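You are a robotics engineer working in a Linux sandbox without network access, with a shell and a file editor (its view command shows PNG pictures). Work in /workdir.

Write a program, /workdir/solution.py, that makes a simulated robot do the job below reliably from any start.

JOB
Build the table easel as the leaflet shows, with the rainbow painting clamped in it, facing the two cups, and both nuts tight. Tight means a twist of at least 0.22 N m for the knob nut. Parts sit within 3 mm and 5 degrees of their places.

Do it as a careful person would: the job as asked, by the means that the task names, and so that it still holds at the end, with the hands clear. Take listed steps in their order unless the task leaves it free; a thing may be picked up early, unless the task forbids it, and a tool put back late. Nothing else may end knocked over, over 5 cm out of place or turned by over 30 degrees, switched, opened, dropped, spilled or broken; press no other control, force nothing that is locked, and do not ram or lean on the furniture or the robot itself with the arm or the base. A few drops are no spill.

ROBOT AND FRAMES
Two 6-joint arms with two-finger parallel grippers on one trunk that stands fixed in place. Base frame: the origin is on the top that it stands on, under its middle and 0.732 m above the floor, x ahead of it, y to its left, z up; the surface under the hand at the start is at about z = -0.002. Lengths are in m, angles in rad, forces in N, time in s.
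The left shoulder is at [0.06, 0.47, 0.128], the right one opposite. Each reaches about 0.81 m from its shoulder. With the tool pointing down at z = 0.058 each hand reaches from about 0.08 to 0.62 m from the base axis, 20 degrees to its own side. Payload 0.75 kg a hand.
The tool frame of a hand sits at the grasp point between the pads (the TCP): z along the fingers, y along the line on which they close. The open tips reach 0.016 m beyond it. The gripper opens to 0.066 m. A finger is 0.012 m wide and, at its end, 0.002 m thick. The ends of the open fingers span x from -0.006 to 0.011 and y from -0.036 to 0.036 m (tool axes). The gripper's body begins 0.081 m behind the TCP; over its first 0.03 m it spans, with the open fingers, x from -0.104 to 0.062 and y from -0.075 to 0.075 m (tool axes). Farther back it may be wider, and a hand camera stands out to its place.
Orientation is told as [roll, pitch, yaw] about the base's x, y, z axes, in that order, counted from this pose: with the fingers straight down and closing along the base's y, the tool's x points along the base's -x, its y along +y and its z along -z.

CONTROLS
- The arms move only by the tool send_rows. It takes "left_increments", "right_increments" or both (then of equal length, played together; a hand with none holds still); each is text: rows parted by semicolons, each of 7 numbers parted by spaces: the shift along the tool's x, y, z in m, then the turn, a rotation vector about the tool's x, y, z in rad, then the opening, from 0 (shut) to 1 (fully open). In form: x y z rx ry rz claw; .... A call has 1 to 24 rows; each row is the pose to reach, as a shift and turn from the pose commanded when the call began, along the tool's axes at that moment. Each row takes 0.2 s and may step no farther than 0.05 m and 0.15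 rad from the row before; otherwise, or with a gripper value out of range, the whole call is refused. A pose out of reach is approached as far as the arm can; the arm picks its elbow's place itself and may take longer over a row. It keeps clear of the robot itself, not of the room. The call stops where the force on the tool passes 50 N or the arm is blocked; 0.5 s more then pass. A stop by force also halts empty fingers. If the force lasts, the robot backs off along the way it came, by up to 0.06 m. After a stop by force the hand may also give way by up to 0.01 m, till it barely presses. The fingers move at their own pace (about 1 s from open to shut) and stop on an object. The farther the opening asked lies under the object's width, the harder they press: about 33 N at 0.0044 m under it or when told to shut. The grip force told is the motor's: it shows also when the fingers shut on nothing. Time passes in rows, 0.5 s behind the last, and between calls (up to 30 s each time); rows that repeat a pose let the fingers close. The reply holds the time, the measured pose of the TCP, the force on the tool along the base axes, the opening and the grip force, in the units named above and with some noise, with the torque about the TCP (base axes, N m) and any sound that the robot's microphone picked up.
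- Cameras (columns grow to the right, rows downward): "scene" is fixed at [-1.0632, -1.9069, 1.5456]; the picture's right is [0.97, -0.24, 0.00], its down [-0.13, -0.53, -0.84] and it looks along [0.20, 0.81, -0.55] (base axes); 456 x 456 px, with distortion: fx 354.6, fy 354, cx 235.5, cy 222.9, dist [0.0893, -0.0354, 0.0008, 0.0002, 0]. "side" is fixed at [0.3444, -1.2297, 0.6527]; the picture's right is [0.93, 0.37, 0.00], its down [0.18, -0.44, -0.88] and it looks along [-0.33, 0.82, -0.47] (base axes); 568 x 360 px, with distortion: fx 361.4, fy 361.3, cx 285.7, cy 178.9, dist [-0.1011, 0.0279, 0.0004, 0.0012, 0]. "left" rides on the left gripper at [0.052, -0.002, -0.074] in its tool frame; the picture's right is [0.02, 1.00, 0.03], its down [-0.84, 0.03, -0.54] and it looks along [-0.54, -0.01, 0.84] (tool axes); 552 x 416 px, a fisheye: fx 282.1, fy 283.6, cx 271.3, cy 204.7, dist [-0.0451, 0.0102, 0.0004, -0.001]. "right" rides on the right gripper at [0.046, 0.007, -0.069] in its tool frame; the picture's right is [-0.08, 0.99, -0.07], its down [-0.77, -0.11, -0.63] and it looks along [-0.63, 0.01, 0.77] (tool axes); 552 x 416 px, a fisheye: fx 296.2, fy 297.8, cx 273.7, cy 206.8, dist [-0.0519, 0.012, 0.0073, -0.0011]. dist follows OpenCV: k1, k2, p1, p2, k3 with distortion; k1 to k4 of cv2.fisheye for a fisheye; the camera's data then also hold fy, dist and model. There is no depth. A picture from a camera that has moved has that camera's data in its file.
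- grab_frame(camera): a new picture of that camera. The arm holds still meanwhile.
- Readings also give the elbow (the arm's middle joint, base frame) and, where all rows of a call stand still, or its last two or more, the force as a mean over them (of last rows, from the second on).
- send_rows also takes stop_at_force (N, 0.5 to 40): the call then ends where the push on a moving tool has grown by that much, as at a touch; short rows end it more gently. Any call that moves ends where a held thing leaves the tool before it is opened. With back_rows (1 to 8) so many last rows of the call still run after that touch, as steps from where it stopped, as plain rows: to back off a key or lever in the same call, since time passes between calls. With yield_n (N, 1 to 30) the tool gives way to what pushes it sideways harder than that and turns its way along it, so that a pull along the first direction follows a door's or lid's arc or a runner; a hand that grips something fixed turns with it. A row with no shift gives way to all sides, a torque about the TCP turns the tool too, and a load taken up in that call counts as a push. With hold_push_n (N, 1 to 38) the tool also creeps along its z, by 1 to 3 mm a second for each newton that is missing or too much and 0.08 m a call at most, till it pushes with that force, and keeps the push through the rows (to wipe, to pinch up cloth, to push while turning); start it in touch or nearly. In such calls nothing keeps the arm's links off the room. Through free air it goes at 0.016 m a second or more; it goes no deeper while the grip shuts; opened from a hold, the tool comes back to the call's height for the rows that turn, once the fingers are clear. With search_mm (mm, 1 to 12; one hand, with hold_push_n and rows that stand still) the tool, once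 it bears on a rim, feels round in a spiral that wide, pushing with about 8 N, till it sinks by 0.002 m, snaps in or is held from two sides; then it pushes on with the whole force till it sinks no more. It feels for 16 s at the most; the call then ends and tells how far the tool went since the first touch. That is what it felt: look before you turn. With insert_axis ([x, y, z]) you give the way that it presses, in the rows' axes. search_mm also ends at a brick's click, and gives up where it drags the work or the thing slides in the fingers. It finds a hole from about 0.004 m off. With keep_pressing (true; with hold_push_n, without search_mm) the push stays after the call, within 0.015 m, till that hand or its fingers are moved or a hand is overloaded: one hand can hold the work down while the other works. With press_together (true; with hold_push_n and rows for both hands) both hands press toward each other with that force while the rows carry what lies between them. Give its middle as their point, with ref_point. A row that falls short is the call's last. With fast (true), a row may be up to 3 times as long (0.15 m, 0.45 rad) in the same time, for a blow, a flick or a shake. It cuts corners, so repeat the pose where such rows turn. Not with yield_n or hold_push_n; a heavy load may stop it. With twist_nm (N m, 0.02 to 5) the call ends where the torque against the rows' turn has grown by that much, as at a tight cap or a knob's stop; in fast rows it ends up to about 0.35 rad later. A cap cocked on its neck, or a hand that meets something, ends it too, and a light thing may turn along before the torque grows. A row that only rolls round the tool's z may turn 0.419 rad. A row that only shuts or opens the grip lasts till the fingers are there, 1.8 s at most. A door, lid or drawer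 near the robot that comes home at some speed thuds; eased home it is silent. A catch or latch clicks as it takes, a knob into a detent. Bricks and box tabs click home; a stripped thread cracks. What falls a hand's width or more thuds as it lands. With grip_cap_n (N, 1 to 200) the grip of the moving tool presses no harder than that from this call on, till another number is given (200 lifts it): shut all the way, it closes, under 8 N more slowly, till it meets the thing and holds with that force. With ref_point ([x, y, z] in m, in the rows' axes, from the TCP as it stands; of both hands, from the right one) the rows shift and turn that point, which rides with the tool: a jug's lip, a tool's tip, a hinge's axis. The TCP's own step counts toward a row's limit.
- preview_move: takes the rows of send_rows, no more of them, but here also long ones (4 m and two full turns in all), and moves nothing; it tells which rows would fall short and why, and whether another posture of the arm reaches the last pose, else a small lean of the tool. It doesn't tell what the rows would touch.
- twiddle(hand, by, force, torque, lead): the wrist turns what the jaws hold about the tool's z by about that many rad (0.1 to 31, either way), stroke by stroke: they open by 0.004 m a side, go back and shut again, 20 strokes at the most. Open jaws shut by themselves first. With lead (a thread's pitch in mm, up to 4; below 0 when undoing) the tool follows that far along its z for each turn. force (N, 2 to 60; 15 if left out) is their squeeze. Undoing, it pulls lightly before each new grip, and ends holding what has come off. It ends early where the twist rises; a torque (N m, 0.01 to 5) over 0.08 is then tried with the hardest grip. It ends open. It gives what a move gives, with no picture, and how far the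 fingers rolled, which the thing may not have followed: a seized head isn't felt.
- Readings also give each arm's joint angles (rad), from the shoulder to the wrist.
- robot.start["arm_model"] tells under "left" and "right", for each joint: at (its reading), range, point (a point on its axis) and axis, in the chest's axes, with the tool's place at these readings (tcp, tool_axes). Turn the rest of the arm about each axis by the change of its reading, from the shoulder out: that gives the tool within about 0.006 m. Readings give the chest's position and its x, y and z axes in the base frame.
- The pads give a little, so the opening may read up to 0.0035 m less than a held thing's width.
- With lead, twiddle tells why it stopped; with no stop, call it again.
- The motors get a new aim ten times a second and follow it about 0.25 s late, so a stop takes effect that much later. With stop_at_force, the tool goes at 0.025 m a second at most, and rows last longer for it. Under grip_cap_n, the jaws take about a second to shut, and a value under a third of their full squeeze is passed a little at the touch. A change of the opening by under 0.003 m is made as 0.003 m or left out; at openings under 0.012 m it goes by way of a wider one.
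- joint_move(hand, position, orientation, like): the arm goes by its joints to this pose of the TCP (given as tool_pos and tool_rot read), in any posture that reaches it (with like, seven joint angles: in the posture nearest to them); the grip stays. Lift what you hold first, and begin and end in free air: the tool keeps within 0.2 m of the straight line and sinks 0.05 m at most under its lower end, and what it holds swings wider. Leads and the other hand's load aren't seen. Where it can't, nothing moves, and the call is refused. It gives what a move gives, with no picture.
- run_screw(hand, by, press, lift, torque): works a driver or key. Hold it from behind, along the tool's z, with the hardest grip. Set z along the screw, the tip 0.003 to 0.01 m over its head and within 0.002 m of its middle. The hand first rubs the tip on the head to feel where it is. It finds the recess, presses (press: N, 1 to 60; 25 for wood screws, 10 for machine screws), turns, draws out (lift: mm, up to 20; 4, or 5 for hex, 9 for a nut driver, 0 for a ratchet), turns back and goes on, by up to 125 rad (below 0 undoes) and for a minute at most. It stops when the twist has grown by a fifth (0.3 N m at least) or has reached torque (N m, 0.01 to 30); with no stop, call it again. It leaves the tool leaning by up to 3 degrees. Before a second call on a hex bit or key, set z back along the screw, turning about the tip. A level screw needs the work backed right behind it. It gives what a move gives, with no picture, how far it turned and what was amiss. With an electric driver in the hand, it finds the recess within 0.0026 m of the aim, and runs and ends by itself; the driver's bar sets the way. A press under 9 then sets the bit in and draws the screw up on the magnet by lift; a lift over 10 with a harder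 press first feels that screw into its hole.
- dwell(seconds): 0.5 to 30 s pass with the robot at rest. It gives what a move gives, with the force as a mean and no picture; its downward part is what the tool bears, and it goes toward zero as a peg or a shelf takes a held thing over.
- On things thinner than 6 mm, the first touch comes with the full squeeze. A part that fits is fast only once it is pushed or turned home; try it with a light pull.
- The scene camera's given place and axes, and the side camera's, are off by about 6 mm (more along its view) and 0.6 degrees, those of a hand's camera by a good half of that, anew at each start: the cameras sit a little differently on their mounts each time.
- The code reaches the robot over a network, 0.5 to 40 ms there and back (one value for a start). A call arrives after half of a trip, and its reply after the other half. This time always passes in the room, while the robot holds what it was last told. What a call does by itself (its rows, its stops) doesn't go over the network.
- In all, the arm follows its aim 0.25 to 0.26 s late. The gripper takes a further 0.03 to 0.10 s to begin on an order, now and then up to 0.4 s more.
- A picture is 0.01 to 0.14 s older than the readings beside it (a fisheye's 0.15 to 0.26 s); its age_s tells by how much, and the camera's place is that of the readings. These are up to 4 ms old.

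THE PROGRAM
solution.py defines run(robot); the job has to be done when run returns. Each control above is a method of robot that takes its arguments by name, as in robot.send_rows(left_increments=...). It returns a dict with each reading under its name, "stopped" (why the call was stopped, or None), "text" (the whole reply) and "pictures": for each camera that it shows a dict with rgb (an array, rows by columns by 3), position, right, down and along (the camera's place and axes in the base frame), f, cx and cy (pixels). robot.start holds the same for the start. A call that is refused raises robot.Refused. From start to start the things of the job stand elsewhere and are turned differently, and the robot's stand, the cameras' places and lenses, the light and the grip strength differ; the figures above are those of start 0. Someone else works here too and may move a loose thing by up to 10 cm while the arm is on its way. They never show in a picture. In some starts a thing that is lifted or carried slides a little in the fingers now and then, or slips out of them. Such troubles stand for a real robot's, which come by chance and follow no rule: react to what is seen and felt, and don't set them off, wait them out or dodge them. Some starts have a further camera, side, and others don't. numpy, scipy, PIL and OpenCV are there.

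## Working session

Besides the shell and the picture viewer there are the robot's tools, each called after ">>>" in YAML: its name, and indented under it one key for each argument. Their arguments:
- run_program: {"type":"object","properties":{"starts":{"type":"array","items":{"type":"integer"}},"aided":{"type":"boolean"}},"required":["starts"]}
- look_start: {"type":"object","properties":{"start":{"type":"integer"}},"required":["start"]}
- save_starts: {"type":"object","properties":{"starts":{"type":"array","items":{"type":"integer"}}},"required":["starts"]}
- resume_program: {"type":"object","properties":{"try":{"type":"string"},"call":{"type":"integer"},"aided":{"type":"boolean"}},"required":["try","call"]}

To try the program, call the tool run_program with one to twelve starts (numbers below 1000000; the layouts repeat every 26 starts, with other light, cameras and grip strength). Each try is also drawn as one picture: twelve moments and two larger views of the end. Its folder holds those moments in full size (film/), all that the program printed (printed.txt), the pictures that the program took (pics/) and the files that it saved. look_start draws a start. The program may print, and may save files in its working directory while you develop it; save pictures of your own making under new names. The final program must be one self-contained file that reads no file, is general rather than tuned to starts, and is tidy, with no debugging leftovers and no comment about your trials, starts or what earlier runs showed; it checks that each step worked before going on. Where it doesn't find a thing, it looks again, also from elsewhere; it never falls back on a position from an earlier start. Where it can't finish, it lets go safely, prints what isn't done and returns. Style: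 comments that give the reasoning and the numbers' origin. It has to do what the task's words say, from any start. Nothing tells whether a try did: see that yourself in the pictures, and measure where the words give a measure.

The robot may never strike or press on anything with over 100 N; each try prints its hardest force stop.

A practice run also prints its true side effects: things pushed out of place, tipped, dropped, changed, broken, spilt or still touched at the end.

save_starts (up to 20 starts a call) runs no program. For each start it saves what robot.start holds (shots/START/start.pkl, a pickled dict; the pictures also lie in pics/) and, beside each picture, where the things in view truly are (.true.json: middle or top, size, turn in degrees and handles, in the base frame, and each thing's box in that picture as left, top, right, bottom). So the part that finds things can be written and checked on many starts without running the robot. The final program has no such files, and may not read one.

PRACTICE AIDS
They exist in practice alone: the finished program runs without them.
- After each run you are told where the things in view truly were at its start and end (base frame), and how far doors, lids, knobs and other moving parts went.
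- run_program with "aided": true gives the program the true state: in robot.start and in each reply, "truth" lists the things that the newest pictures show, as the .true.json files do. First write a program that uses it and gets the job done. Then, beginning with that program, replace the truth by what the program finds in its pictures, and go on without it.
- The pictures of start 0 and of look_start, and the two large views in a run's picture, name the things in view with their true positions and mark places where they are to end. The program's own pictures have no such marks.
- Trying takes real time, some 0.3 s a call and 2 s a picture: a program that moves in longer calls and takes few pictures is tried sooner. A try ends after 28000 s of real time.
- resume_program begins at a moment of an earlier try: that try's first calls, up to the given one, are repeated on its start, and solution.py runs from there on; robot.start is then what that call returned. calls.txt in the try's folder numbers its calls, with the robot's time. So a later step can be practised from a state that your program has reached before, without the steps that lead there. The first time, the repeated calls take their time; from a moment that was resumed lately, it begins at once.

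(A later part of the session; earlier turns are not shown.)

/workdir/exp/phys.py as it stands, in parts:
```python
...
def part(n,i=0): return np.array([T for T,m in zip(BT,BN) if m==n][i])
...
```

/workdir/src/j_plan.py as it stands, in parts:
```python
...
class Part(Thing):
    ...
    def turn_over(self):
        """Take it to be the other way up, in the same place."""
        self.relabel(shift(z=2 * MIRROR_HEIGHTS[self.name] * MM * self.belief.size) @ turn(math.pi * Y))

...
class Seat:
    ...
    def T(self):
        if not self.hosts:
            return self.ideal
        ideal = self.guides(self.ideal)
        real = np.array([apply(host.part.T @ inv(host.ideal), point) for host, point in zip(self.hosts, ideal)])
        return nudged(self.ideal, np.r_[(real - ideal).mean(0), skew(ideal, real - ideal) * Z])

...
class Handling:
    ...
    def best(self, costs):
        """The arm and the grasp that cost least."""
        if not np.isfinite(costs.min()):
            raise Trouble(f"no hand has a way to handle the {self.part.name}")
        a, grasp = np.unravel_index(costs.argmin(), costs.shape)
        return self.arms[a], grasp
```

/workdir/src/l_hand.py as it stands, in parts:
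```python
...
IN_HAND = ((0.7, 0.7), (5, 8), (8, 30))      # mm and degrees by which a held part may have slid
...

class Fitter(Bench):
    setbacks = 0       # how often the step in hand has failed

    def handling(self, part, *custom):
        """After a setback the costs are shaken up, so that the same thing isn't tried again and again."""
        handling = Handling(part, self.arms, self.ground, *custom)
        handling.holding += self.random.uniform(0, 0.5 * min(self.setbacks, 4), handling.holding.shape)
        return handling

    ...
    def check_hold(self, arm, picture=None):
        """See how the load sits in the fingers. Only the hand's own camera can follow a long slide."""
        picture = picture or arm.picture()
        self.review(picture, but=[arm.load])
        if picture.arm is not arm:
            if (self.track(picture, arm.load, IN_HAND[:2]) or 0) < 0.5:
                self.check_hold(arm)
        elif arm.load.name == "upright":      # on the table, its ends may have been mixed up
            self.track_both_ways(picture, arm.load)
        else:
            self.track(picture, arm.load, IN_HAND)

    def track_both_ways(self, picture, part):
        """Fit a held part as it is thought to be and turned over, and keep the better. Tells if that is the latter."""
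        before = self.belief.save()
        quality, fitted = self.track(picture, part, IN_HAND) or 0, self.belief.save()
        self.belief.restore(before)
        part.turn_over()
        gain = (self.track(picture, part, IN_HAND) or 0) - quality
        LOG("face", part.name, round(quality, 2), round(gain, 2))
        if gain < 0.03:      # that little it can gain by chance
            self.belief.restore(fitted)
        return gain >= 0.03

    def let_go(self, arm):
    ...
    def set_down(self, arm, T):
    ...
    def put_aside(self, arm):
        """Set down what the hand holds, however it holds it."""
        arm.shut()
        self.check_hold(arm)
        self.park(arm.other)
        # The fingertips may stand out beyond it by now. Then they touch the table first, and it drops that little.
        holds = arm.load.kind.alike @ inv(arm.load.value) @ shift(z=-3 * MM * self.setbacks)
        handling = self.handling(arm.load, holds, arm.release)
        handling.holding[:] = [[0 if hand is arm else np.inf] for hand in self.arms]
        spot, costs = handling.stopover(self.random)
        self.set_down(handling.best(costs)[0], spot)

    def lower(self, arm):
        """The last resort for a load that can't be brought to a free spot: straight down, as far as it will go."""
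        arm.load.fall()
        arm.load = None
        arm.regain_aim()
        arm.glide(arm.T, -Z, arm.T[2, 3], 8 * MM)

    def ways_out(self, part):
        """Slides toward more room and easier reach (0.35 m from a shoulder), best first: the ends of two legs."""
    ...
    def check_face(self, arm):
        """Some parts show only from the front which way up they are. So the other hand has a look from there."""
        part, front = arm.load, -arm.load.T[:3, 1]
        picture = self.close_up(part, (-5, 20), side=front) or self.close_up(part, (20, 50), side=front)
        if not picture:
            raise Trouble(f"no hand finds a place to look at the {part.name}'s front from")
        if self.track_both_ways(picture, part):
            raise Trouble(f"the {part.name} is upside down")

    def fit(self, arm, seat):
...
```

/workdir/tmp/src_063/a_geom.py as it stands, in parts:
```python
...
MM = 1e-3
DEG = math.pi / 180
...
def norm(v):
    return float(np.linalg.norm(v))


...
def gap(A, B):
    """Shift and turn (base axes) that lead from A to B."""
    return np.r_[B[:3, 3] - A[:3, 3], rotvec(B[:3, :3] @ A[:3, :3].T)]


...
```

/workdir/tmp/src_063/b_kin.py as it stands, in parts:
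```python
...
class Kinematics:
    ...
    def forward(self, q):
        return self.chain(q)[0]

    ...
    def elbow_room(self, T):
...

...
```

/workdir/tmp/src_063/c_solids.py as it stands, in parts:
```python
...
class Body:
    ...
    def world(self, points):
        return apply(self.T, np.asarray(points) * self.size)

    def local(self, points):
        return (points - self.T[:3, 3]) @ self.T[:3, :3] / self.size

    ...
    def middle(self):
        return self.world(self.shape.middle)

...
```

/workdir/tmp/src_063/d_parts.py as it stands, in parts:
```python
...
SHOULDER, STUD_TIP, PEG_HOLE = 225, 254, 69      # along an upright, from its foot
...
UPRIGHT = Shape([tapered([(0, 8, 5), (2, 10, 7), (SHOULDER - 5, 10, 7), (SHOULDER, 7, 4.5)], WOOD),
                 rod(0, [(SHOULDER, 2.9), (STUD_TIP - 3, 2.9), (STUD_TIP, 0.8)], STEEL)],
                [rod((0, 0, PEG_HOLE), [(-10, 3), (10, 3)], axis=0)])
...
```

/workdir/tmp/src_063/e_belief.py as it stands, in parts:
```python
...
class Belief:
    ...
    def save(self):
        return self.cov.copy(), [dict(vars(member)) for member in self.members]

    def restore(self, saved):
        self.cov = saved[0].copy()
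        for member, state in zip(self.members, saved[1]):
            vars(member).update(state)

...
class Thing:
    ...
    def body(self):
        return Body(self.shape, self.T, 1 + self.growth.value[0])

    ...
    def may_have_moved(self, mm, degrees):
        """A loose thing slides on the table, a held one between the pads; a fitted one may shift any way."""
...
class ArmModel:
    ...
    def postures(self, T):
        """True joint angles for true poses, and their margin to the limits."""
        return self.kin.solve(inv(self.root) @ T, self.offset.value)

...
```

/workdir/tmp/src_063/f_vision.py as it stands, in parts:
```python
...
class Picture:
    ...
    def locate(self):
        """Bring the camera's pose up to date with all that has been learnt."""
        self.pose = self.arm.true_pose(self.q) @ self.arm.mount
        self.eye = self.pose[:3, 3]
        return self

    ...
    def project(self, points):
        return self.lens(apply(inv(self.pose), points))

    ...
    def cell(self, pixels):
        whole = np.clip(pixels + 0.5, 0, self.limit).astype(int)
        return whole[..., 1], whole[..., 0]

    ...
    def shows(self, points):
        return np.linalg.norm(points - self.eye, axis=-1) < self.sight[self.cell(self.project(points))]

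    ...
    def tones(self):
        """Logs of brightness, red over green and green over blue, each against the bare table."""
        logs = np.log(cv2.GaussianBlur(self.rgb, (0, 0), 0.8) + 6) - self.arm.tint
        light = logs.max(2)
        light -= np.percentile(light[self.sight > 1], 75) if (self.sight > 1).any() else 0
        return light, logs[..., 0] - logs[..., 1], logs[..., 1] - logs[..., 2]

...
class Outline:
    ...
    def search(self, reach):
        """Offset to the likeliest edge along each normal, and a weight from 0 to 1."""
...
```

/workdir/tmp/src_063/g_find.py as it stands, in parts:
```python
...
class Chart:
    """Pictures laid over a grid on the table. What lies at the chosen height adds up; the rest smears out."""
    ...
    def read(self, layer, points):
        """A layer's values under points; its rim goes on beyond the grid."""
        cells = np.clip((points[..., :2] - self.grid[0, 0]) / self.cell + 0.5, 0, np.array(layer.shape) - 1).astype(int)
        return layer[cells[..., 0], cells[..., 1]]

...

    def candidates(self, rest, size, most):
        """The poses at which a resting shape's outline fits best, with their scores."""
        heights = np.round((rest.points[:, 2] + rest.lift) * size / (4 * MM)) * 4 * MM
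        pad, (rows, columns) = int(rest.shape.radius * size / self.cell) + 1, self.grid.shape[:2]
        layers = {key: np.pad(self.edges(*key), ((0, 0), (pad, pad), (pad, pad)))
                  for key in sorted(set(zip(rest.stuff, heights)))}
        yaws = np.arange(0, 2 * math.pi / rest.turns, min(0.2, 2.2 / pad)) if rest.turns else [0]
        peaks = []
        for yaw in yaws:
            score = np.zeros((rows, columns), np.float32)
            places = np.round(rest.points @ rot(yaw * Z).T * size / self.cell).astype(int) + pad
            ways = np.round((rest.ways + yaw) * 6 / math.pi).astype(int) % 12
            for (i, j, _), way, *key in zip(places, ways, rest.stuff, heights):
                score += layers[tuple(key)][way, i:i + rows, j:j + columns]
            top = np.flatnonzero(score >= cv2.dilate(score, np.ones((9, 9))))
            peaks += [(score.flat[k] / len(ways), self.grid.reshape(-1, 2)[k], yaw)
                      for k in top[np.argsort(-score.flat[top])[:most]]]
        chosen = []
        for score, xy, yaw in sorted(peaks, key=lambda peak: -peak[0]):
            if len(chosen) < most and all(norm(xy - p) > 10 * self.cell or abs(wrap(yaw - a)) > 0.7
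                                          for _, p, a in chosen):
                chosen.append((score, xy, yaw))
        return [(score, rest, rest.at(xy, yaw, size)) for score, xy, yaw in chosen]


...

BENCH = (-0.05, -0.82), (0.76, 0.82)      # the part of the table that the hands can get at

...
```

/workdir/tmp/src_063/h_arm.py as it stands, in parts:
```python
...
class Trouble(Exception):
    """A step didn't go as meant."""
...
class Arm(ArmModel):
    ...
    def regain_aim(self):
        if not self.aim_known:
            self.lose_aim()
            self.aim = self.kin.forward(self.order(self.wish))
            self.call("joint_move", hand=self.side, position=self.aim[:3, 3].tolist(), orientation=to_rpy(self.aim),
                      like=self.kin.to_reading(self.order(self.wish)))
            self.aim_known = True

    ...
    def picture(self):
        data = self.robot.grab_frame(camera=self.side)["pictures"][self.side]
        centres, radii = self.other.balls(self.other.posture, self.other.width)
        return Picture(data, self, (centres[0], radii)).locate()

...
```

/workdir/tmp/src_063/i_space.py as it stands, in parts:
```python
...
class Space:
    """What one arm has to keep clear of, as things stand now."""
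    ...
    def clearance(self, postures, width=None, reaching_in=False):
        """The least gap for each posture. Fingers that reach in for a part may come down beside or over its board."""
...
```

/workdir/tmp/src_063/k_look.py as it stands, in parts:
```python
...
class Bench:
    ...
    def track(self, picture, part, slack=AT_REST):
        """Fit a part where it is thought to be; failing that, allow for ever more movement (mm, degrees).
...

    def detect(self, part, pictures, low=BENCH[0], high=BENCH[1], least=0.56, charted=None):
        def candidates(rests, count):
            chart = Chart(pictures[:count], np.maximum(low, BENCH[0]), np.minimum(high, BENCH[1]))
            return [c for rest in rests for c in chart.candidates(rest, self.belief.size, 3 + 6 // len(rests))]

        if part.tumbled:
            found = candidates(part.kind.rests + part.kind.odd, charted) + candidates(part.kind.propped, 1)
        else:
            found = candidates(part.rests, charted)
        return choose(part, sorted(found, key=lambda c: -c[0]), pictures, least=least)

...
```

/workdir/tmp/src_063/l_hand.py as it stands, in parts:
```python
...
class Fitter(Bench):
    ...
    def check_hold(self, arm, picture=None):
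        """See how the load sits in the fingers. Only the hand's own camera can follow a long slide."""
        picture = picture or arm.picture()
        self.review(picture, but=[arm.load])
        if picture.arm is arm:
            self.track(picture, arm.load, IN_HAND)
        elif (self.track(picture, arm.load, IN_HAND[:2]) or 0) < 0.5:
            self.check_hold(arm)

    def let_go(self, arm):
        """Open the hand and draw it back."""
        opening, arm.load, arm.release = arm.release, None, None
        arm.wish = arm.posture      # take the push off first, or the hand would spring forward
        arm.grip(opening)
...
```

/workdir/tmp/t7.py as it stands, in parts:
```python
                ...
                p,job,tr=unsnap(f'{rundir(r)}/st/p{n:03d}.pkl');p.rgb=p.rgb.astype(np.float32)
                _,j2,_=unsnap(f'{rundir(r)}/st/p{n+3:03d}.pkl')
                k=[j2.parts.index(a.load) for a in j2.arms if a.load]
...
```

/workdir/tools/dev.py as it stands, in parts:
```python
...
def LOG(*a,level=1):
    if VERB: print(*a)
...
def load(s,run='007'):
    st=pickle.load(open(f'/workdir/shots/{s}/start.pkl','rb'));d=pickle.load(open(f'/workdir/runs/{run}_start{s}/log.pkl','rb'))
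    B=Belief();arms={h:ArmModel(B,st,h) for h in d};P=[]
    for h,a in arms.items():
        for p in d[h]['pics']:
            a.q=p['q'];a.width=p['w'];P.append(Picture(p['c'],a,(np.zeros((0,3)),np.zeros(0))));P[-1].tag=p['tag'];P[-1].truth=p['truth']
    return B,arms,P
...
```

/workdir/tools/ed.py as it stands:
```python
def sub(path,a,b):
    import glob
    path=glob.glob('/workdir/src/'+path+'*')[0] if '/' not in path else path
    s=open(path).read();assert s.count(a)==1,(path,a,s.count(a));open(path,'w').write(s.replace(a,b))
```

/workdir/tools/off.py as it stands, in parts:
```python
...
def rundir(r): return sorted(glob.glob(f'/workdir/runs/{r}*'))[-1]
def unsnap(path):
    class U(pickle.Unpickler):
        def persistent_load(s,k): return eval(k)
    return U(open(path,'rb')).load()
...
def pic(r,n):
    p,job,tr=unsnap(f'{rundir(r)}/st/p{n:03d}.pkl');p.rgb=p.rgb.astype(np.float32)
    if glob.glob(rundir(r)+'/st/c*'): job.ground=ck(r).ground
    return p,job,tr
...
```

View /workdir/tmp/a.png

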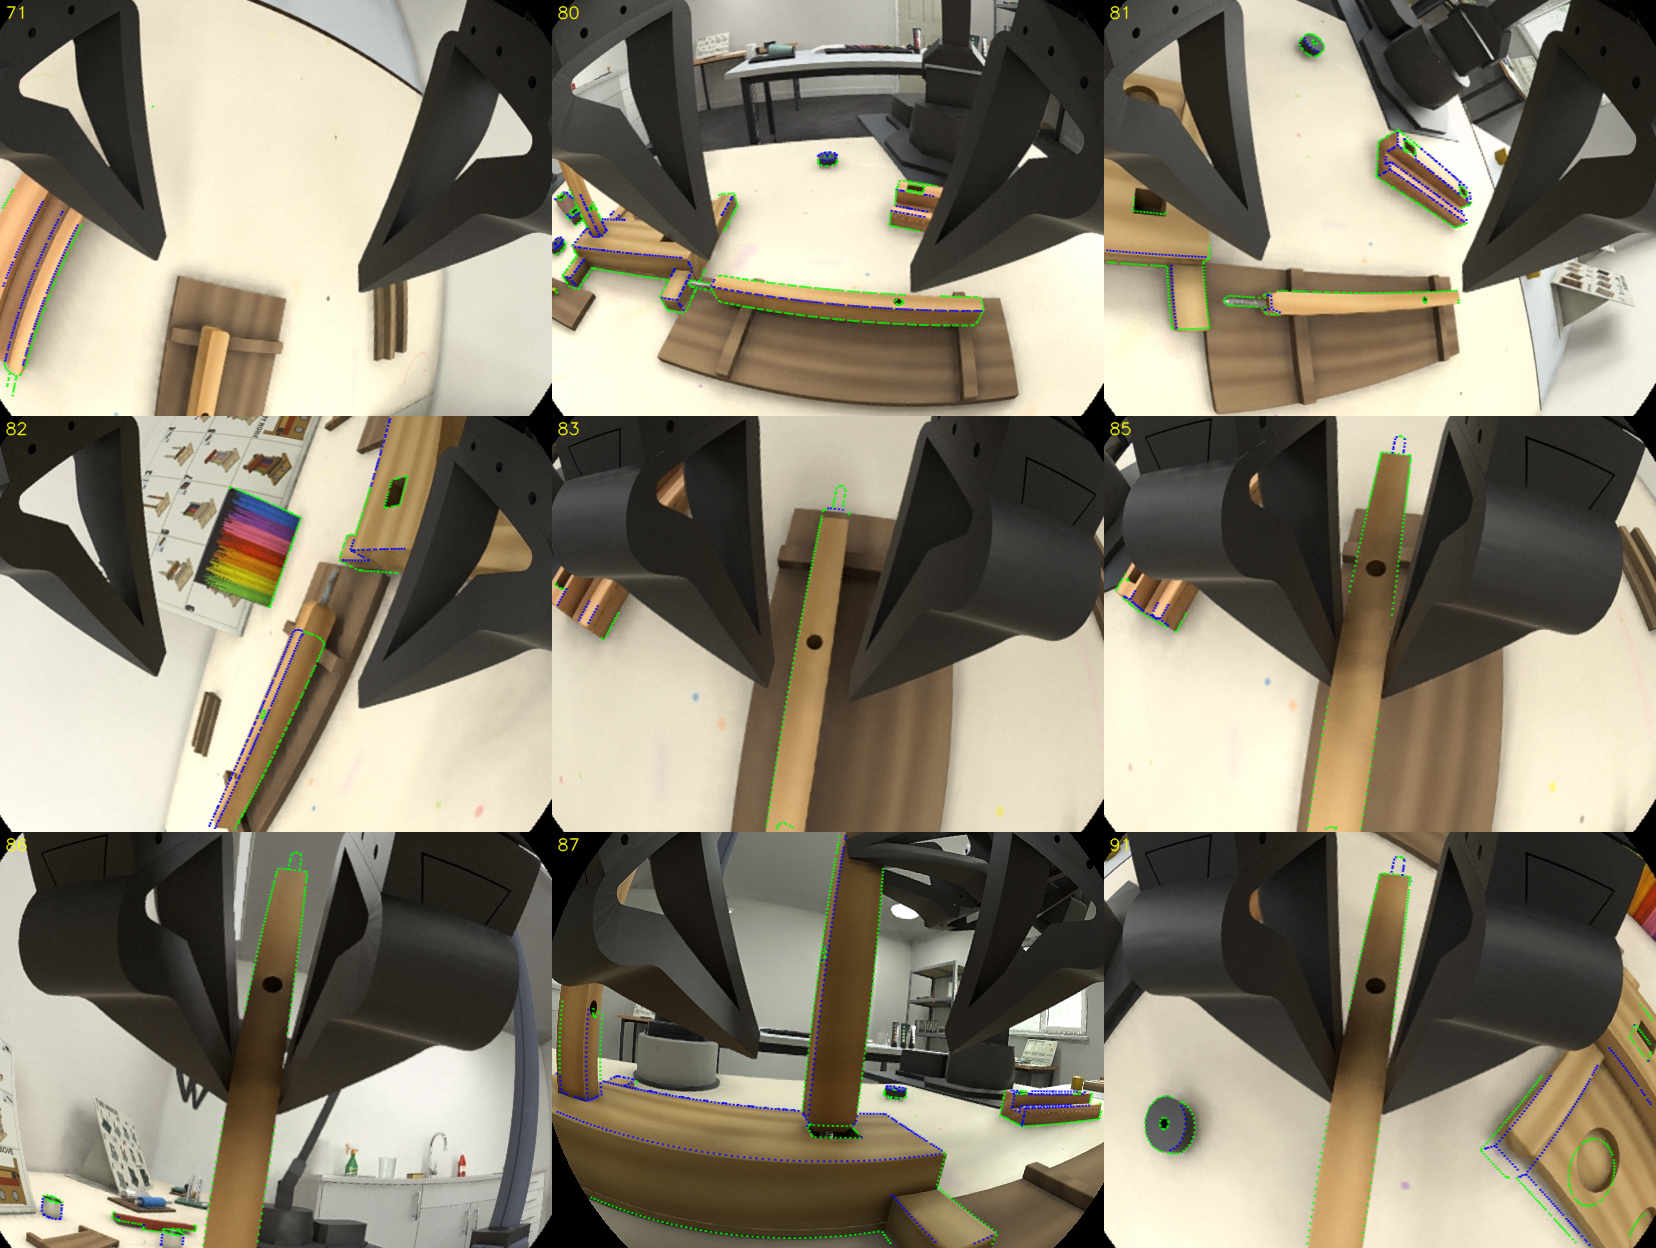

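```bash
cd /workdir; cat > tmp/t8.py <<'E'
from off import *
import re
def spots(picture,part):
    picture.locate();eye=part.body.local(picture.eye);out=[]
    for z in (PEG_HOLE,SHOULDER-PEG_HOLE):
        line=part.body.world((np.sign(eye[0])*10*X+np.outer(z+np.arange(-24,25),Z))*MM)
        shown=picture.shows(line)
        light=picture.tones[0][picture.cell(picture.project(line[shown]))]
        dark=ndimage.grey_closing(light,13)-light if shown.any() else np.zeros(1)
        out.append('%2d %.2f'%(shown.sum(),dark.max()))
    return ' / '.join(out)+' eye %d'%(abs(eye[0])*1e3)
for r in sorted(x.split('/')[-2] for x in glob.glob('/workdir/runs/06*/log.txt')):
    L=open(rundir(r)+'/log.txt').read().split('\n')
    for i,l in enumerate(L):
        if re.search(r'take \w+ upright',l):
            ns=[int(x.split()[-2]) for x in L[i:i+150] if ' PIC ' in x][2:4]
            out=[]
            for n in ns:
                p,job,tr=unsnap(f'{rundir(r)}/st/p{n:03d}.pkl');p.rgb=p.rgb.astype(np.float32)
                if p.arm.load: out.append(spots(p,p.arm.load))
            if out: print(r[1:3],r[-3:],ns[0],' | '.join(out))
E
tools/py tmp/t8.py; grep "SAID" runs/065_start216/log.txt | tail -6 | cut -c1-400; cat > tmp/t9.py <<'E'
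from off import *
for n in (89,90,91,92,93):
    p,job,tr=pic('065_start216',n);a=p.arm;a.q=p.q
    print(n,a.q,a.T[:3,3],'z',a.T[:3,2],'x',a.T[:3,0],'wish',a.wish,'room',a.kin.elbow_room(a.T), Space(a,job.ground).clearance([a.posture]))
print(a.kin.low,a.kin.high)
E
tools/py tmp/t9.py
```

```text
60 158 43 44 1.12 / 49 0.08 eye 79 | 44 0.90 / 49 0.11 eye 79
60 158 52 45 0.98 / 49 0.11 eye 80 | 45 0.72 / 49 0.12 eye 80
60 159 33 31 1.10 / 49 0.16 eye 80 | 31 1.18 / 49 0.11 eye 80
60 159 41 34 1.59 / 49 0.03 eye 88 | 34 1.35 / 49 0.09 eye 87
60 165 33 11 0.02 / 49 0.04 eye 81 | 11 0.06 / 49 0.07 eye 81
60 165 45 31 1.39 / 49 0.03 eye 91 | 31 1.16 / 49 0.07 eye 93
60 167 38 48 1.47 / 49 0.05 eye 94 | 48 1.18 / 49 0.06 eye 93
60 167 45 49 1.48 / 49 0.07 eye 93 | 49 1.09 / 49 0.08 eye 93
60 170 38 34 0.92 / 49 0.08 eye 88 | 34 0.83 / 49 0.13 eye 88
60 170 45 34 1.40 / 49 0.07 eye 99 | 34 1.11 / 49 0.09 eye 99
60 171 30 16 0.01 / 49 0.12 eye 88 | 16 0.02 / 49 0.16 eye 88
60 171 38 49 1.58 / 42 0.04 eye 60 | 49 0.72 / 42 0.08 eye 60
61 163 38 31 1.03 / 49 0.12 eye 77 | 31 1.05 / 49 0.13 eye 77
61 163 50 35 1.54 / 49 0.02 eye 85 | 35 1.20 / 49 0.07 eye 85
61 172 43 41 0.91 / 49 0.08 eye 83 | 41 0.78 / 49 0.11 eye 83
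61 172 56 41 0.86 / 49 0.06 eye 84 | 41 0.74 / 49 0.10 eye 84
61 174 78 38 1.02 / 49 0.17 eye 74 | 37 0.84 / 49 0.14 eye 74
61 174 89 30 0.08 / 43 0.12 eye 8 | 31 0.07 / 43 0.16 eye 8
61 175 48 40 0.79 / 49 0.07 eye 79 | 41 0.58 / 49 0.11 eye 81
61 175 60 41 1.49 / 49 0.09 eye 89 | 40 1.32 / 49 0.06 eye 90
61 177 38 35 0.99 / 49 0.13 eye 78 | 35 0.94 / 49 0.15 eye 78
61 177 47 49 0.86 / 49 0.06 eye 78 | 49 0.77 / 49 0.04 eye 78
61 178 42 28 0.85 / 49 0.12 eye 79 | 28 1.23 / 49 0.11 eye 79
61 178 50 28 0.78 / 49 0.03 eye 83 | 28 1.01 / 49 0.08 eye 83
61 179 43 40 0.93 / 49 0.08 eye 78 | 40 0.85 / 49 0.12 eye 78
61 179 51 43 1.52 / 49 0.05 eye 88 | 43 1.23 / 49 0.07 eye 88
62 172 43 42 0.83 / 49 0.06 eye 84 | 42 0.81 / 49 0.10 eye 84
62 172 55 40 1.02 / 49 0.10 eye 83 | 40 0.92 / 49 0.19 eye 83
62 175 48 40 0.76 / 49 0.06 eye 78 | 40 0.66 / 49 0.10 eye 78
62 175 56 42 1.52 / 49 0.07 eye 89 | 40 1.26 / 49 0.05 eye 89
62 177 38 37 0.74 / 49 0.13 eye 78 | 37 0.34 / 49 0.12 eye 78
62 177 47 49 0.99 / 49 0.08 eye 77 | 49 0.69 / 49 0.05 eye 77
62 180 38 49 1.26 / 49 0.06 eye 97 | 49 0.94 / 49 0.10 eye 97
62 180 51 47 1.46 / 49 0.02 eye 97 | 47 1.16 / 49 0.13 eye 97
62 181 38 35 0.68 / 49 0.04 eye 86 | 35 0.20 / 49 0.12 eye 86
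62 181 47 35 1.42 / 49 0.02 eye 95 | 35 1.20 / 49 0.05 eye 95
62 184 43 38 0.80 / 49 0.09 eye 82 | 38 0.58 / 49 0.13 eye 83
62 184 51 49 1.05 / 44 0.06 eye 68 | 49 0.97 / 44 0.13 eye 68
62 188 38  0 0.00 / 49 0.05 eye 84 |  0 0.00 / 49 0.06 eye 84
62 188 46 49 1.40 / 40 0.05 eye 58 | 49 0.74 / 39 0.12 eye 58
65 210 50 29 1.07 / 49 0.05 eye 74 | 29 1.02 / 49 0.10 eye 75
65 210 57 49 1.20 / 35 0.06 eye 60 | 49 0.86 / 35 0.17 eye 60
65 211 40 37 0.90 / 49 0.06 eye 71 | 37 0.62 / 49 0.03 eye 71
65 211 47 49 1.72 / 29 0.05 eye 58 | 49 0.95 / 28 0.21 eye 58
65 214 41  0 0.00 / 45 0.03 eye 78 |  0 0.00 / 45 0.05 eye 78
65 214 49 23 1.35 / 49 0.04 eye 77 | 23 0.89 / 49 0.11 eye 77
65 216 66 29 0.86 / 49 0.08 eye 84 | 29 0.74 / 49 0.10 eye 85
65 216 85 22 0.04 / 49 1.09 eye 92 | 21 0.06 / 49 1.61 eye 92
65 218 33 44 1.26 / 49 0.09 eye 98 | 44 1.06 / 49 0.07 eye 98
65 218 42 43 0.93 / 49 0.04 eye 89 | 43 0.87 / 49 0.12 eye 89
65 226 43 49 1.45 / 49 0.07 eye 106 | 49 1.23 / 49 0.07 eye 106
65 226 51 38 1.31 / 49 0.10 eye 100 | 38 1.09 / 49 0.10 eye 100
65 228 56 31 1.32 / 49 0.03 eye 95 | 31 1.15 / 49 0.06 eye 94
65 228 65 33 1.17 / 49 0.03 eye 93 | 33 0.94 / 49 0.06 eye 93
1|1085 SAID send_rows ['left hand out of reach, approached as far as the arm can: row 7 (row 7: joint 5 at its end (1 is at the shoulder); short by 0.007 m and 0.087 rad)', 'the left wrist leant on something, up to 21 N'] None
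1|1086 SAID send_rows ['left hand out of reach, approached as far as the arm can: row 1 (row 1: joint 5 at its end (1 is at the shoulder); short by 0.004 m and 0.017 rad)', 'the left wrist leant on something, up to 24 N'] None
1|1087 SAID send_rows ['left hand out of reach, approached as far as the arm can: row 1 (row 1: joint 5 at its end (1 is at the shoulder); short by 0.004 m and 0.017 rad)', 'the left wrist leant on something, up to 26 N'] None
1|1088 SAID send_rows ['the left wrist leant on something, up to 30 N'] None
1|1092 SAID send_rows ['left hand out of reach, approached as far as the arm can: row 1 (row 1: joint 5 at its end (1 is at the shoulder); short by 0.0 m and 0.07 rad)', 'the left wrist leant on something, up to 29 N'] None
89 [-0.7   0.1   2.24 -1.76  1.04  2.34] [0.25 0.08 0.16] z [-0.23 -0.94 -0.27] x [ 0.06  0.26 -0.96] wish [-0.71  0.11  2.24 -1.71  1.06  2.32] room 0.1609210950229728 [-0.01]
90 [-0.7   0.1   2.24 -1.76  1.04  2.34] [0.25 0.08 0.16] z [-0.23 -0.93 -0.27] x [ 0.06  0.26 -0.96] wish [-1.12 -0.07  2.29 -0.32  0.94 -1.4 ] room 0.1608376219733041 [-0.01]
91 [-1.1  -0.07  2.28 -0.38  0.94 -1.37] [0.14 0.19 0.06] z [-0.22 -0.12 -0.97] x [-0.86 -0.44  0.25] wish [-1.12 -0.07  2.29 -0.32  0.94 -1.4 ] room 0.061766462605835015 [0.03]
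92 [-1.1  -0.07  2.28 -0.38  0.94 -1.37] [0.14 0.19 0.06] z [-0.22 -0.12 -0.97] x [-0.86 -0.44  0.25] wish [-1.17  1.29  1.89 -1.19  2.89 -2.96] room 0.0614146459121363 [0.03]
93 [-1.11  0.75  1.99 -0.96  2.21 -2.37] [0.04 0.21 0.1 ] z [-0.86  0.35  0.36] x [-0.49 -0.75 -0.45] wish [-1.13  0.76  1.99 -0.9   2.22 -2.4 ] room 0.05574892512287094 [-0.01]
[-3.05 -1.82  0.03 -3.05 -1.83 -3.05] [3.05 1.22 3.11 3.05 2.2  3.05]
```

```bash
cd /workdir; sed -n 220,320p src/j_plan.py; sed -n 140,208p src/e_belief.py; grep -n "def elbow_room" -A10 src/b_kin.py
```

```text
STANDOFF = 30 * MM      # free moves begin and end this far from a grasp or a seat
REGRASP = 3             # setting a part down to take it anew costs as much as a very poor grasp


def strain(margin):
    """The cost of working this near to a joint's limit."""
    return np.where(margin > 0.04, 0.05 / np.maximum(margin, 0.04), np.inf)


def withdrawal(T):
    """The way by which open fingers leave a part: back along the tool, and up."""
    return unit(Z - T[..., :3, 2])


class Handling:
    """Which arm takes a part and how, and where it has to be set down on the way to be taken anew.

    Costs are tables by arm and grasp; infinite means that it can't be done. The grasps are those of the
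    part's kind, unless other poses of the tool (in the part's axes) and an opening are given.
    """

    def __init__(self, part, arms, ground, grasps=None, opening=0.0):
        self.part, self.arms, self.ground, self.size = part, arms, ground, part.belief.size
        self.grasps, self.openings, costs = part.kind.grasps(self.size), part.kind.openings(self.size), part.kind.costs
        if grasps is not None:
            self.grasps, self.openings, costs = grasps, np.full(len(grasps), opening), np.zeros(len(grasps))
        self.spaces = [Space(arm, ground, but=[part], other_arm=False) for arm in arms]
        body, self.holding = Body(part.shape, np.eye(4), self.size), np.tile(costs, (len(arms), 1)).astype(float)
        for (a, arm), g in itertools.product(enumerate(arms), range(len(self.grasps))):
            balls = arm.hand_balls(self.openings[g])
            if (body.distance(apply(self.grasps[g], balls[:, :3])) < balls[:, 3] + 1 * MM).any():
                self.holding[a, g] = np.inf
            # Right before the lens, it doesn't show how the part sits in the fingers.
            self.holding[a, g] += ramp(body.distance((self.grasps[g] @ arm.mount)[:3, 3]), 45 * MM, 25 * MM)

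    def at(self, poses, shifts, allowed=None):
        """Costs of holding the part at each of these poses and at these shifts from it, and of letting go there."""
        allowed = np.isfinite(self.holding if allowed is None else self.holding + allowed)
        costs = np.full((len(poses), *allowed.shape), np.inf)
        for (a, space), opening in itertools.product(enumerate(self.spaces), set(self.openings)):
            g = np.flatnonzero(allowed[a] & (self.openings == opening))
            if not len(g):
                continue
            tools = (np.array(poses)[:, None] @ self.grasps[g]).reshape(-1, 4, 4)
            rounded = tools.reshape(-1, 16).round(4) + 0.0
            _, first, same = np.unique(rounded, axis=0, return_index=True, return_inverse=True)
            tools = np.array([tools[first]] * (len(shifts) + 3))
            tools[3:, :, :3, 3] += np.array(shifts)[:, None]
            tools[1:3, :, :3, 3] += np.multiply.outer([0.4 * STANDOFF, STANDOFF], withdrawal(tools[0]))
            postures, margin = space.arm.postures(tools)
            cost = strain(margin.min(0)) + np.where(np.ptp(postures, axis=0).max(1) > 2, np.inf, 0)
            gaps = np.full(len(cost), 1.0)
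            for stage in postures:
                k = np.flatnonzero(np.isfinite(cost) & (gaps > 1.2 * MM))
                if len(k):
                    gaps[k] = np.minimum(gaps[k], space.clearance(stage[k], opening, reaching_in=True))
            cost += np.where(gaps > 1.2 * MM, 1 * MM / np.maximum(gaps, MM), np.inf)
            lack = -space.arm.kin.elbow_room(tools[:3]).T
            for k in np.flatnonzero(np.isfinite(cost) & (lack.max(1) > 0)):
                tightest = postures[lack[k].argmax(), k]
                cost[k] += lack[k].max() / (30 * MM) if space.arm.allowed(tightest, opening) else np.inf
            costs[:, a, g] = cost[same.ravel()].reshape(len(poses), -1)
        return costs

    def slant(self, poses):
        """On the table, a grasp from straight above is the surest."""
        return 1 + (np.array(poses)[:, None] @ self.grasps)[:, None, :, 2, 2]

    def on_table(self, T, allowed=None):
        return (self.at([T], [1.5 * STANDOFF * Z], allowed) + self.slant([T]))[0]

    def in_seat(self, seat, allowed=None):
        """Costs for each of the part's alike poses in a seat."""
        back = np.linspace(0, seat.depth + STANDOFF, 3 + int(seat.depth / 0.03))[1:]
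        return self.at(seat.T @ self.part.kind.alike, np.outer(back, -seat.way), allowed)

    def spots(self, random, keep_out=()):
        """Poses in which the part could be set down, and the costs of holding it there going by reach alone."""
        chart, part = self.ground.chart, self.part
        room = self.ground.gaps(self.ground.room, [*part.belief.bodies(but=[part]), *keep_out])
        free = chart.grid[(room > 20 * MM) & (abs(chart.grid - [0.3, 0]) < [0.25, 0.5]).all(2)]
        # It is put on an odd side only where it may have to be turned over, and then at a cost.
        rests = part.kind.rests[:1] + part.kind.odd * bool(part.parent or part.rests != part.kind.rests)
        rests = [Rest(part.shape, rest.R[2]) for rest in rests]
        poses = np.array([rests[i % len(rests)].at(xy, random.uniform(0, 2 * math.pi), self.size)
                          for i, xy in enumerate(random.choice(free, 3000))])
        outline = part.shape.sparse * self.size @ poses[:, :3, :3].transpose(0, 2, 1) + poses[:, None, :3, 3]
        room = chart.read(room, outline).min(1)
        k = np.flatnonzero(room > 12 * MM)[:500]
        costs = np.full((len(k), *self.holding.shape), np.inf)
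        for a, arm in enumerate(self.arms):
            tools, balls = poses[k, None] @ self.grasps, arm.hand_balls(OPEN)
            ok = np.isfinite(self.holding[a]) & (tools[..., 2, 2] < 0.1)
            ok[ok] = (tools[ok][:, 2, :3] @ balls[:, :3].T + tools[ok][:, 2, 3:] - balls[:, 3]).min(1) > 0.5 * MM
            costs[:, a][ok] = strain(np.minimum(*[arm.postures(shift(z=up) @ tools[ok])[1] for up in (0, 0.06)]) - 0.04)
        far = np.linalg.norm(poses[k, :2, 3] - part.T[:2, 3], axis=1)
        return poses[k], costs + self.slant(poses[k]) + (15 * MM / room[k] + far + (k % len(rests) > 0))[:, None, None]

    def stopover(self, random, here=0.0, finish=0.0, keep_out=()):
        self.bracket = Numbers(belief, [3 * MM] * 3 + [0.004] * 3)
        self.drift = Numbers(belief, [0.001] * 3 + [0.002] * 3)          # the rest; it changes with posture
        self.tick = Numbers(belief, [0.0006] * 6)                        # readings come in steps of 0.0015 rad
        self.q = self.drift.q = self.kin.from_reading(start[side + "_joint angles"])
        self.width = start[side + "_width"]
        camera = start["pictures"][side]
        axes = Rotation.from_matrix(np.column_stack([camera["right"], camera["down"], camera["along"]]))
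        read = pose(from_rpy(start[side + "_tool_rot"]), start[side + "_tool_pos"])
        self.told_mount = inv(read) @ pose(axes.as_matrix(), camera["position"])

    @property
    def mount(self):
        return self.told_mount @ self.bracket.T

    @property
    def root(self):
        shoulder = shift(*self.kin.shoulder)
        return self.belief.stand.T @ shoulder @ self.foot.T @ inv(shoulder)

    def levers(self, q):
        """Each joint's lever to a weight in the hand."""
        J = self.kin.joint_twists(q)
        return -J[2] - np.cross(J[3:].T, apply(self.kin.forward(q), -0.1 * Z))[:, 2]

    def error(self, q):
        return self.offset.value + self.sag.value * self.levers(q) + self.drift.value + self.tick.value

    def true_pose(self, q):
        return self.root @ self.kin.forward(q + self.error(q))

    @property
    def T(self):
        return self.true_pose(self.q)

    @property
    def posture(self):
        return self.q + self.error(self.q)

    def postures(self, T):
        """True joint angles for true poses, and their margin to the limits."""
        return self.kin.solve(inv(self.root) @ T, self.offset.value)

    def jacobian(self, q=None):
        q = self.q if q is None else q
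        J = self.kin.joint_twists(q + self.error(q))
        return self.belief.row((self.belief.stand, np.eye(6)), (self.foot, twists(shift(*self.kin.shoulder))),
                               (self.offset, J), (self.sag, J * self.levers(q)), (self.drift, J), (self.tick, J))

    def assume(self, q):
        """Forget as much of the passing errors as going to this reading changes."""
        for numbers, keep in ((self.tick, 1.0 * (abs(q - self.drift.q) < 5e-4)),
                              (self.drift, math.exp(-norm(q - self.drift.q) / 0.7))):
            numbers.value = numbers.value * keep
            self.belief.loosen(numbers, np.diag((1 - keep ** 2) * numbers.sigma ** 2), keep)
        self.drift.q = q

    def hand_balls(self, width):
        finger = FINGER_BALLS + [0, width / 2, 0, 0]
        camera = np.r_[apply(self.mount, -0.009 * Z), 0.013]
        return np.vstack([finger, finger * [1, -1, 1, 1], HAND_BALLS, camera])

    def balls(self, postures, width):
        """The whole arm as balls: centres for each true posture, and radii."""
        T, elbow, wrist, _ = self.kin.chain(np.atleast_2d(postures))
        hand = self.hand_balls(width)
        along = np.linspace(0, 0.9, 8)[:, None]
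        centres = [hand[:, :3] @ T[:, :3, :3].transpose(0, 2, 1) + T[:, None, :3, 3]]
        centres += [elbow[:, None] + along * (end - elbow)[:, None] for end in (wrist, self.kin.shoulder)]
        return apply(self.root, np.concatenate(centres, 1)), np.r_[hand[:, 3], [0.038] * 8, [0.06] * 8]
60:    def elbow_room(self, T):
61-        """Below zero where the robot may refuse to bring the hand so near its foot (mapped with preview_move)."""
62-        return np.linalg.norm(T[..., :3, 3] - 0.08 * T[..., :3, 2] - self.shoulder + 0.09 * Z, axis=-1) - 0.24
63-
64-    def solve(self, T, offset=0.0):
65-        """Joint angles (elbow up, wrist bent forward) for one pose or a stack of them, and the margin in rad
66-        to the nearest limit; the margin is below zero out of reach. The limits shift with the joints' offset."""
67-        R = T[..., :3, :3]
68-        w = T[..., :3, 3] - self.hand * R[..., 2] - self.shoulder
69-        waist = np.arctan2(w[..., 1], w[..., 0])
70-        out = np.hypot(w[..., 0], w[..., 1])
```

```bash
cd /workdir; cat > tmp/e.py <<'E'
from ed import sub
sub('l_','''        if picture.arm is not arm:
            if (self.track(picture, arm.load, IN_HAND[:2]) or 0) < 0.5:
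                self.check_hold(arm)
        elif arm.load.name == "upright":      # on the table, its ends may have been mixed up
            self.track_both_ways(picture, arm.load)
        else:
            self.track(picture, arm.load, IN_HAND)

    def track_both_ways(self, picture, part):
        """Fit a held part as it is thought to be and turned over, and keep the better. Tells if that is the latter."""
        before = self.belief.save()
        quality, fitted = self.track(picture, part, IN_HAND) or 0, self.belief.save()
        self.belief.restore(before)
        part.turn_over()
        gain = (self.track(picture, part, IN_HAND) or 0) - quality
        LOG("face", part.name, round(quality, 2), round(gain, 2))
        if gain < 0.03:      # that little it can gain by chance
            self.belief.restore(fitted)
        return gain >= 0.03
''','''        if picture.arm is arm:
            if arm.load.name == "upright" and ends_mixed_up(picture, arm.load.body):
                LOG("ENDS mixed up")
                arm.load.turn_over()
                arm.load.may_have_moved(8, 1)
            self.track(picture, arm.load, IN_HAND)
        elif (self.track(picture, arm.load, IN_HAND[:2]) or 0) < 0.5:
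            self.check_hold(arm)
''')
sub('l_','''        if self.track_both_ways(picture, part):
            raise Trouble(f"the {part.name} is upside down")
''','''        quality, fitted = self.track(picture, part, IN_HAND) or 0, self.belief.save()
        part.turn_over()
        if (self.track(picture, part, IN_HAND) or 0) > quality + 0.05:
            raise Trouble(f"the {part.name} is upside down")
        self.belief.restore(fitted)
''')
sub('l_','''class Fitter(Bench):''','''def ends_mixed_up(picture, upright):
    """An upright's outline hardly tells its ends apart. Does its peg hole show where the other end would have it?"""
    face = np.sign(upright.local(picture.locate().eye)) * UPRIGHT.high * X
    line = upright.world(face + np.outer(SHOULDER - PEG_HOLE + np.arange(-24, 25), MM * Z))
    light = picture.tones[0][picture.cell(picture.project(line[picture.shows(line)]))]
    # The hole is darker than the wood beside it by 0.6 and more, the grain by 0.2 at the most.
    return len(light) > 0 and (ndimage.grey_closing(light, 13) - light).max() > 0.45


class Fitter(Bench):''')
sub('l_','''        self.set_down(handling.best(costs)[0], spot)
''','''        k = handling.best(costs)[1]
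        self.set_down(arm, spot @ arm.load.kind.alike[k])
''')
sub('k_','''        arm.regain_aim()
        for margin in''','''        arm.regain_aim()
        if arm.postures(arm.root @ arm.kin.forward(posture))[1] < -0.03:
            return False
        for margin in''')
sub('k_','''            chart = Chart(pictures[:count], np.maximum(low, BENCH[0]), np.minimum(high, BENCH[1]))
            return [c for rest in rests for c in chart.candidates(rest, self.belief.size, 3 + 6 // len(rests))]
''','''            rim = part.shape.radius
            chart = Chart(pictures[:count], np.maximum(low - rim, BENCH[0]), np.minimum(high + rim, BENCH[1]))
            within = ((low <= chart.grid) & (chart.grid <= high)).all(2)
            return [c for rest in rests for c in chart.candidates(rest, self.belief.size, 3 + 6 // len(rests), within)]
''')
sub('k_','''charted=None):
''','''charted=None):
        """Seek a part with its middle between low and high. Tells how well the best pose fits, or 0 if none does."""
''')
sub('g_','def candidates(self, rest, size, most):','def candidates(self, rest, size, most, within=True):')
sub('g_','''            top = np.flatnonzero(score >= cv2.dilate(score, np.ones((9, 9))))''','''            top = np.flatnonzero((score >= cv2.dilate(score, np.ones((9, 9)))) & within)''')
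sub('g_','BENCH = (-0.05, -0.82), (0.76, 0.82) ','BENCH = np.array([(-0.05, -0.82), (0.76, 0.82)]) ')
E
tools/py tmp/e.py; sed -n 64,83p src/b_kin.py; cat > tmp/t9.py <<'E'
from off import *
import off
P=[pic('065_start216',n) for n in (80,81,82)];job=P[1][1];ps=[p[0] for p in P]
for p in ps: p.arm=job.arms[0]
part=[p for p in job.parts if p.name=='upright' and not p.seat][0];m=part.body.middle[:2];print(m,part.T[:3,2],part.tumbled)
off.VERB=1;t=time.time();print(job.detect(part,ps,m-.05,m+.05,.58,1),part.body.middle,part.T[:3,2],time.time()-t)
E
tools/py tmp/t9.py | sort -k8 | cut -c1-100 | tail -32
```

```text
    def solve(self, T, offset=0.0):
        """Joint angles (elbow up, wrist bent forward) for one pose or a stack of them, and the margin in rad
        to the nearest limit; the margin is below zero out of reach. The limits shift with the joints' offset."""
        R = T[..., :3, :3]
        w = T[..., :3, 3] - self.hand * R[..., 2] - self.shoulder
        waist = np.arctan2(w[..., 1], w[..., 0])
        out = np.hypot(w[..., 0], w[..., 1])
        cosine = (out ** 2 + w[..., 2] ** 2 - self.upper ** 2 - self.fore ** 2) / (2 * self.upper * self.fore)
        fold = np.arccos(np.clip(cosine, -1, 0.98))       # stretched right out, the elbow could flip over
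        lean = np.arctan2(out, w[..., 2]) - np.arctan2(self.fore * np.sin(fold), self.upper + self.fore * np.cos(fold))
        cw, sw, cf, sf = np.cos(waist), np.sin(waist), np.cos(lean + fold), np.sin(lean + fold)
        fore = np.stack([np.stack([cw * cf, sw * cf, -sf], -1), np.stack([-sw, cw, 0 * sw], -1),
                         np.stack([cw * sf, sw * sf, cf], -1)], -2)
        W = fore @ R
        q = np.stack([waist, lean - self.bend, fold + self.bend, np.arctan2(W[..., 1, 2], W[..., 0, 2]),
                      np.arccos(np.clip(W[..., 2, 2], -1, 1)), np.arctan2(W[..., 2, 1], -W[..., 2, 0])], -1)
        margin = np.minimum(q - offset - self.low, self.high + offset - q).min(-1)
        # With the arm or the wrist nearly straight, small moves need large joint turns: limits too.
        margin = np.minimum(margin, (q[..., 4] - 0.15) / 2)
        return q, np.minimum(margin, np.where(cosine < 0.98, (fold - 0.15) / 2, 2.5 * (0.99 - cosine)))
[0.34 0.22] [-0.32 -0.95  0.  ] True
0.8463856752664372 [0.34 0.22 0.03] [-0.31 -0.95 -0.  ] 3.7654387950897217
upright cand 0.64 [389. 232.  20.] 159 0.1
upright cand 0.63 [382. 207.  23.] 69 0.11
upright cand 0.65 [369. 181.  20.] -20 0.15
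upright cand 0.63 [382. 207.  23.] 69 0.16
upright cand 0.68 [374. 215.   7.] 159 0.22
upright cand 0.64 [337. 215.  23.] 72 0.23
upright cand 0.67 [332. 166.  23.] -110 0.25
upright cand 0.64 [387. 166.   7.] -18 0.26
upright cand 0.7 [359. 176.   7.] -20 0.26
upright cand 0.76 [320. 206.   7.] -18 0.27
upright cand 0.63 [337. 197.  11.] 72 0.29
upright cand 0.64 [337. 215.  23.] 72 0.32
upright cand 0.71 [347. 227.  11.] 72 0.32
upright cand 0.63 [349. 225.  20.] 159 0.35
upright cand 0.69 [345. 260.   7.] 157 0.36
upright cand 0.67 [335. 184.  20.] -18 0.39
upright cand 0.67 [332. 166.  23.] -110 0.43
upright cand 0.77 [345. 214.  20.] -18 0.45
upright cand 0.72 [357. 250.  20.] 162 0.48
upright cand 0.73 [359. 237.  23.] 72 0.6
upright cand 0.63 [357. 272.  23.] 72 0.61
upright cand 0.73 [359. 237.  23.] 72 0.67
upright cand 0.74 [354. 252.  11.] 72 0.75
upright cand 0.85 [337. 214.  23.] -108 0.78
upright cand 0.85 [337. 214.  23.] -108 0.84
upright cand 0.81 [342. 214.  11.] -108 0.85
```

```bash
cd /workdir; cat > tmp/t10.py <<'E'
from off import *
import re
for r in sys.argv[1:]:
    L=open(rundir(r)+'/log.txt').read().split('\n');out=[]
    for i,l in enumerate(L):
        if re.search(r'take \w+ ',l) and 'base' not in l:
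            n=[int(x.split()[-2]) for x in L[:i] if ' PIC ' in x][-1]
            p,job,tr=unsnap(f'{rundir(r)}/st/p{n:03d}.pkl');p.rgb=p.rgb.astype(np.float32)
            try:_,j2,_=unsnap(f'{rundir(r)}/st/p{n+3:03d}.pkl')
            except Exception: continue
            k=[j2.parts.index(a.load) for a in j2.arms if a.load]
            if not k or job.parts[k[0]].seat: continue
            part=job.parts[k[0]];q=job.track(p,part) or 0;m=part.body.middle;T=part.T.copy()
            b=job.detect(part,[p],m[:2]-.06,m[:2]+.06,max(.6,q+.02))
            d=norm(part.body.middle-m)*1e3;a=min(norm(gap(T@s,part.T)[3:]) for s in part.kind.alike)/DEG
            out.append('.' if not b else '[%s %d %.2f>%.2f %.0fmm %.0f°]'%(part.name,n,q,b,d,a) if d>3 or a>16 else '+')
    print(r,''.join(out))
E
(tools/py tmp/t10.py 065_start210 065_start211 065_start214 065_start218 062_start172 062_start175 > tmp/o1.txt &  tools/py tmp/t10.py 065_start226 065_start228 062_start181 062_start184 062_start188 062_start177 > tmp/o2.txt ; wait); cat tmp/o[12].txt
```

```text
065_start210 ...................
065_start211 ...............
065_start214 ................
065_start218 .............
062_start172 ..................
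062_start175 ................+.
065_start226 ..................
065_start228 .................
062_start181 ...............
062_start184 ...................
062_start188 ..+.............
062_start177 .+...............
```

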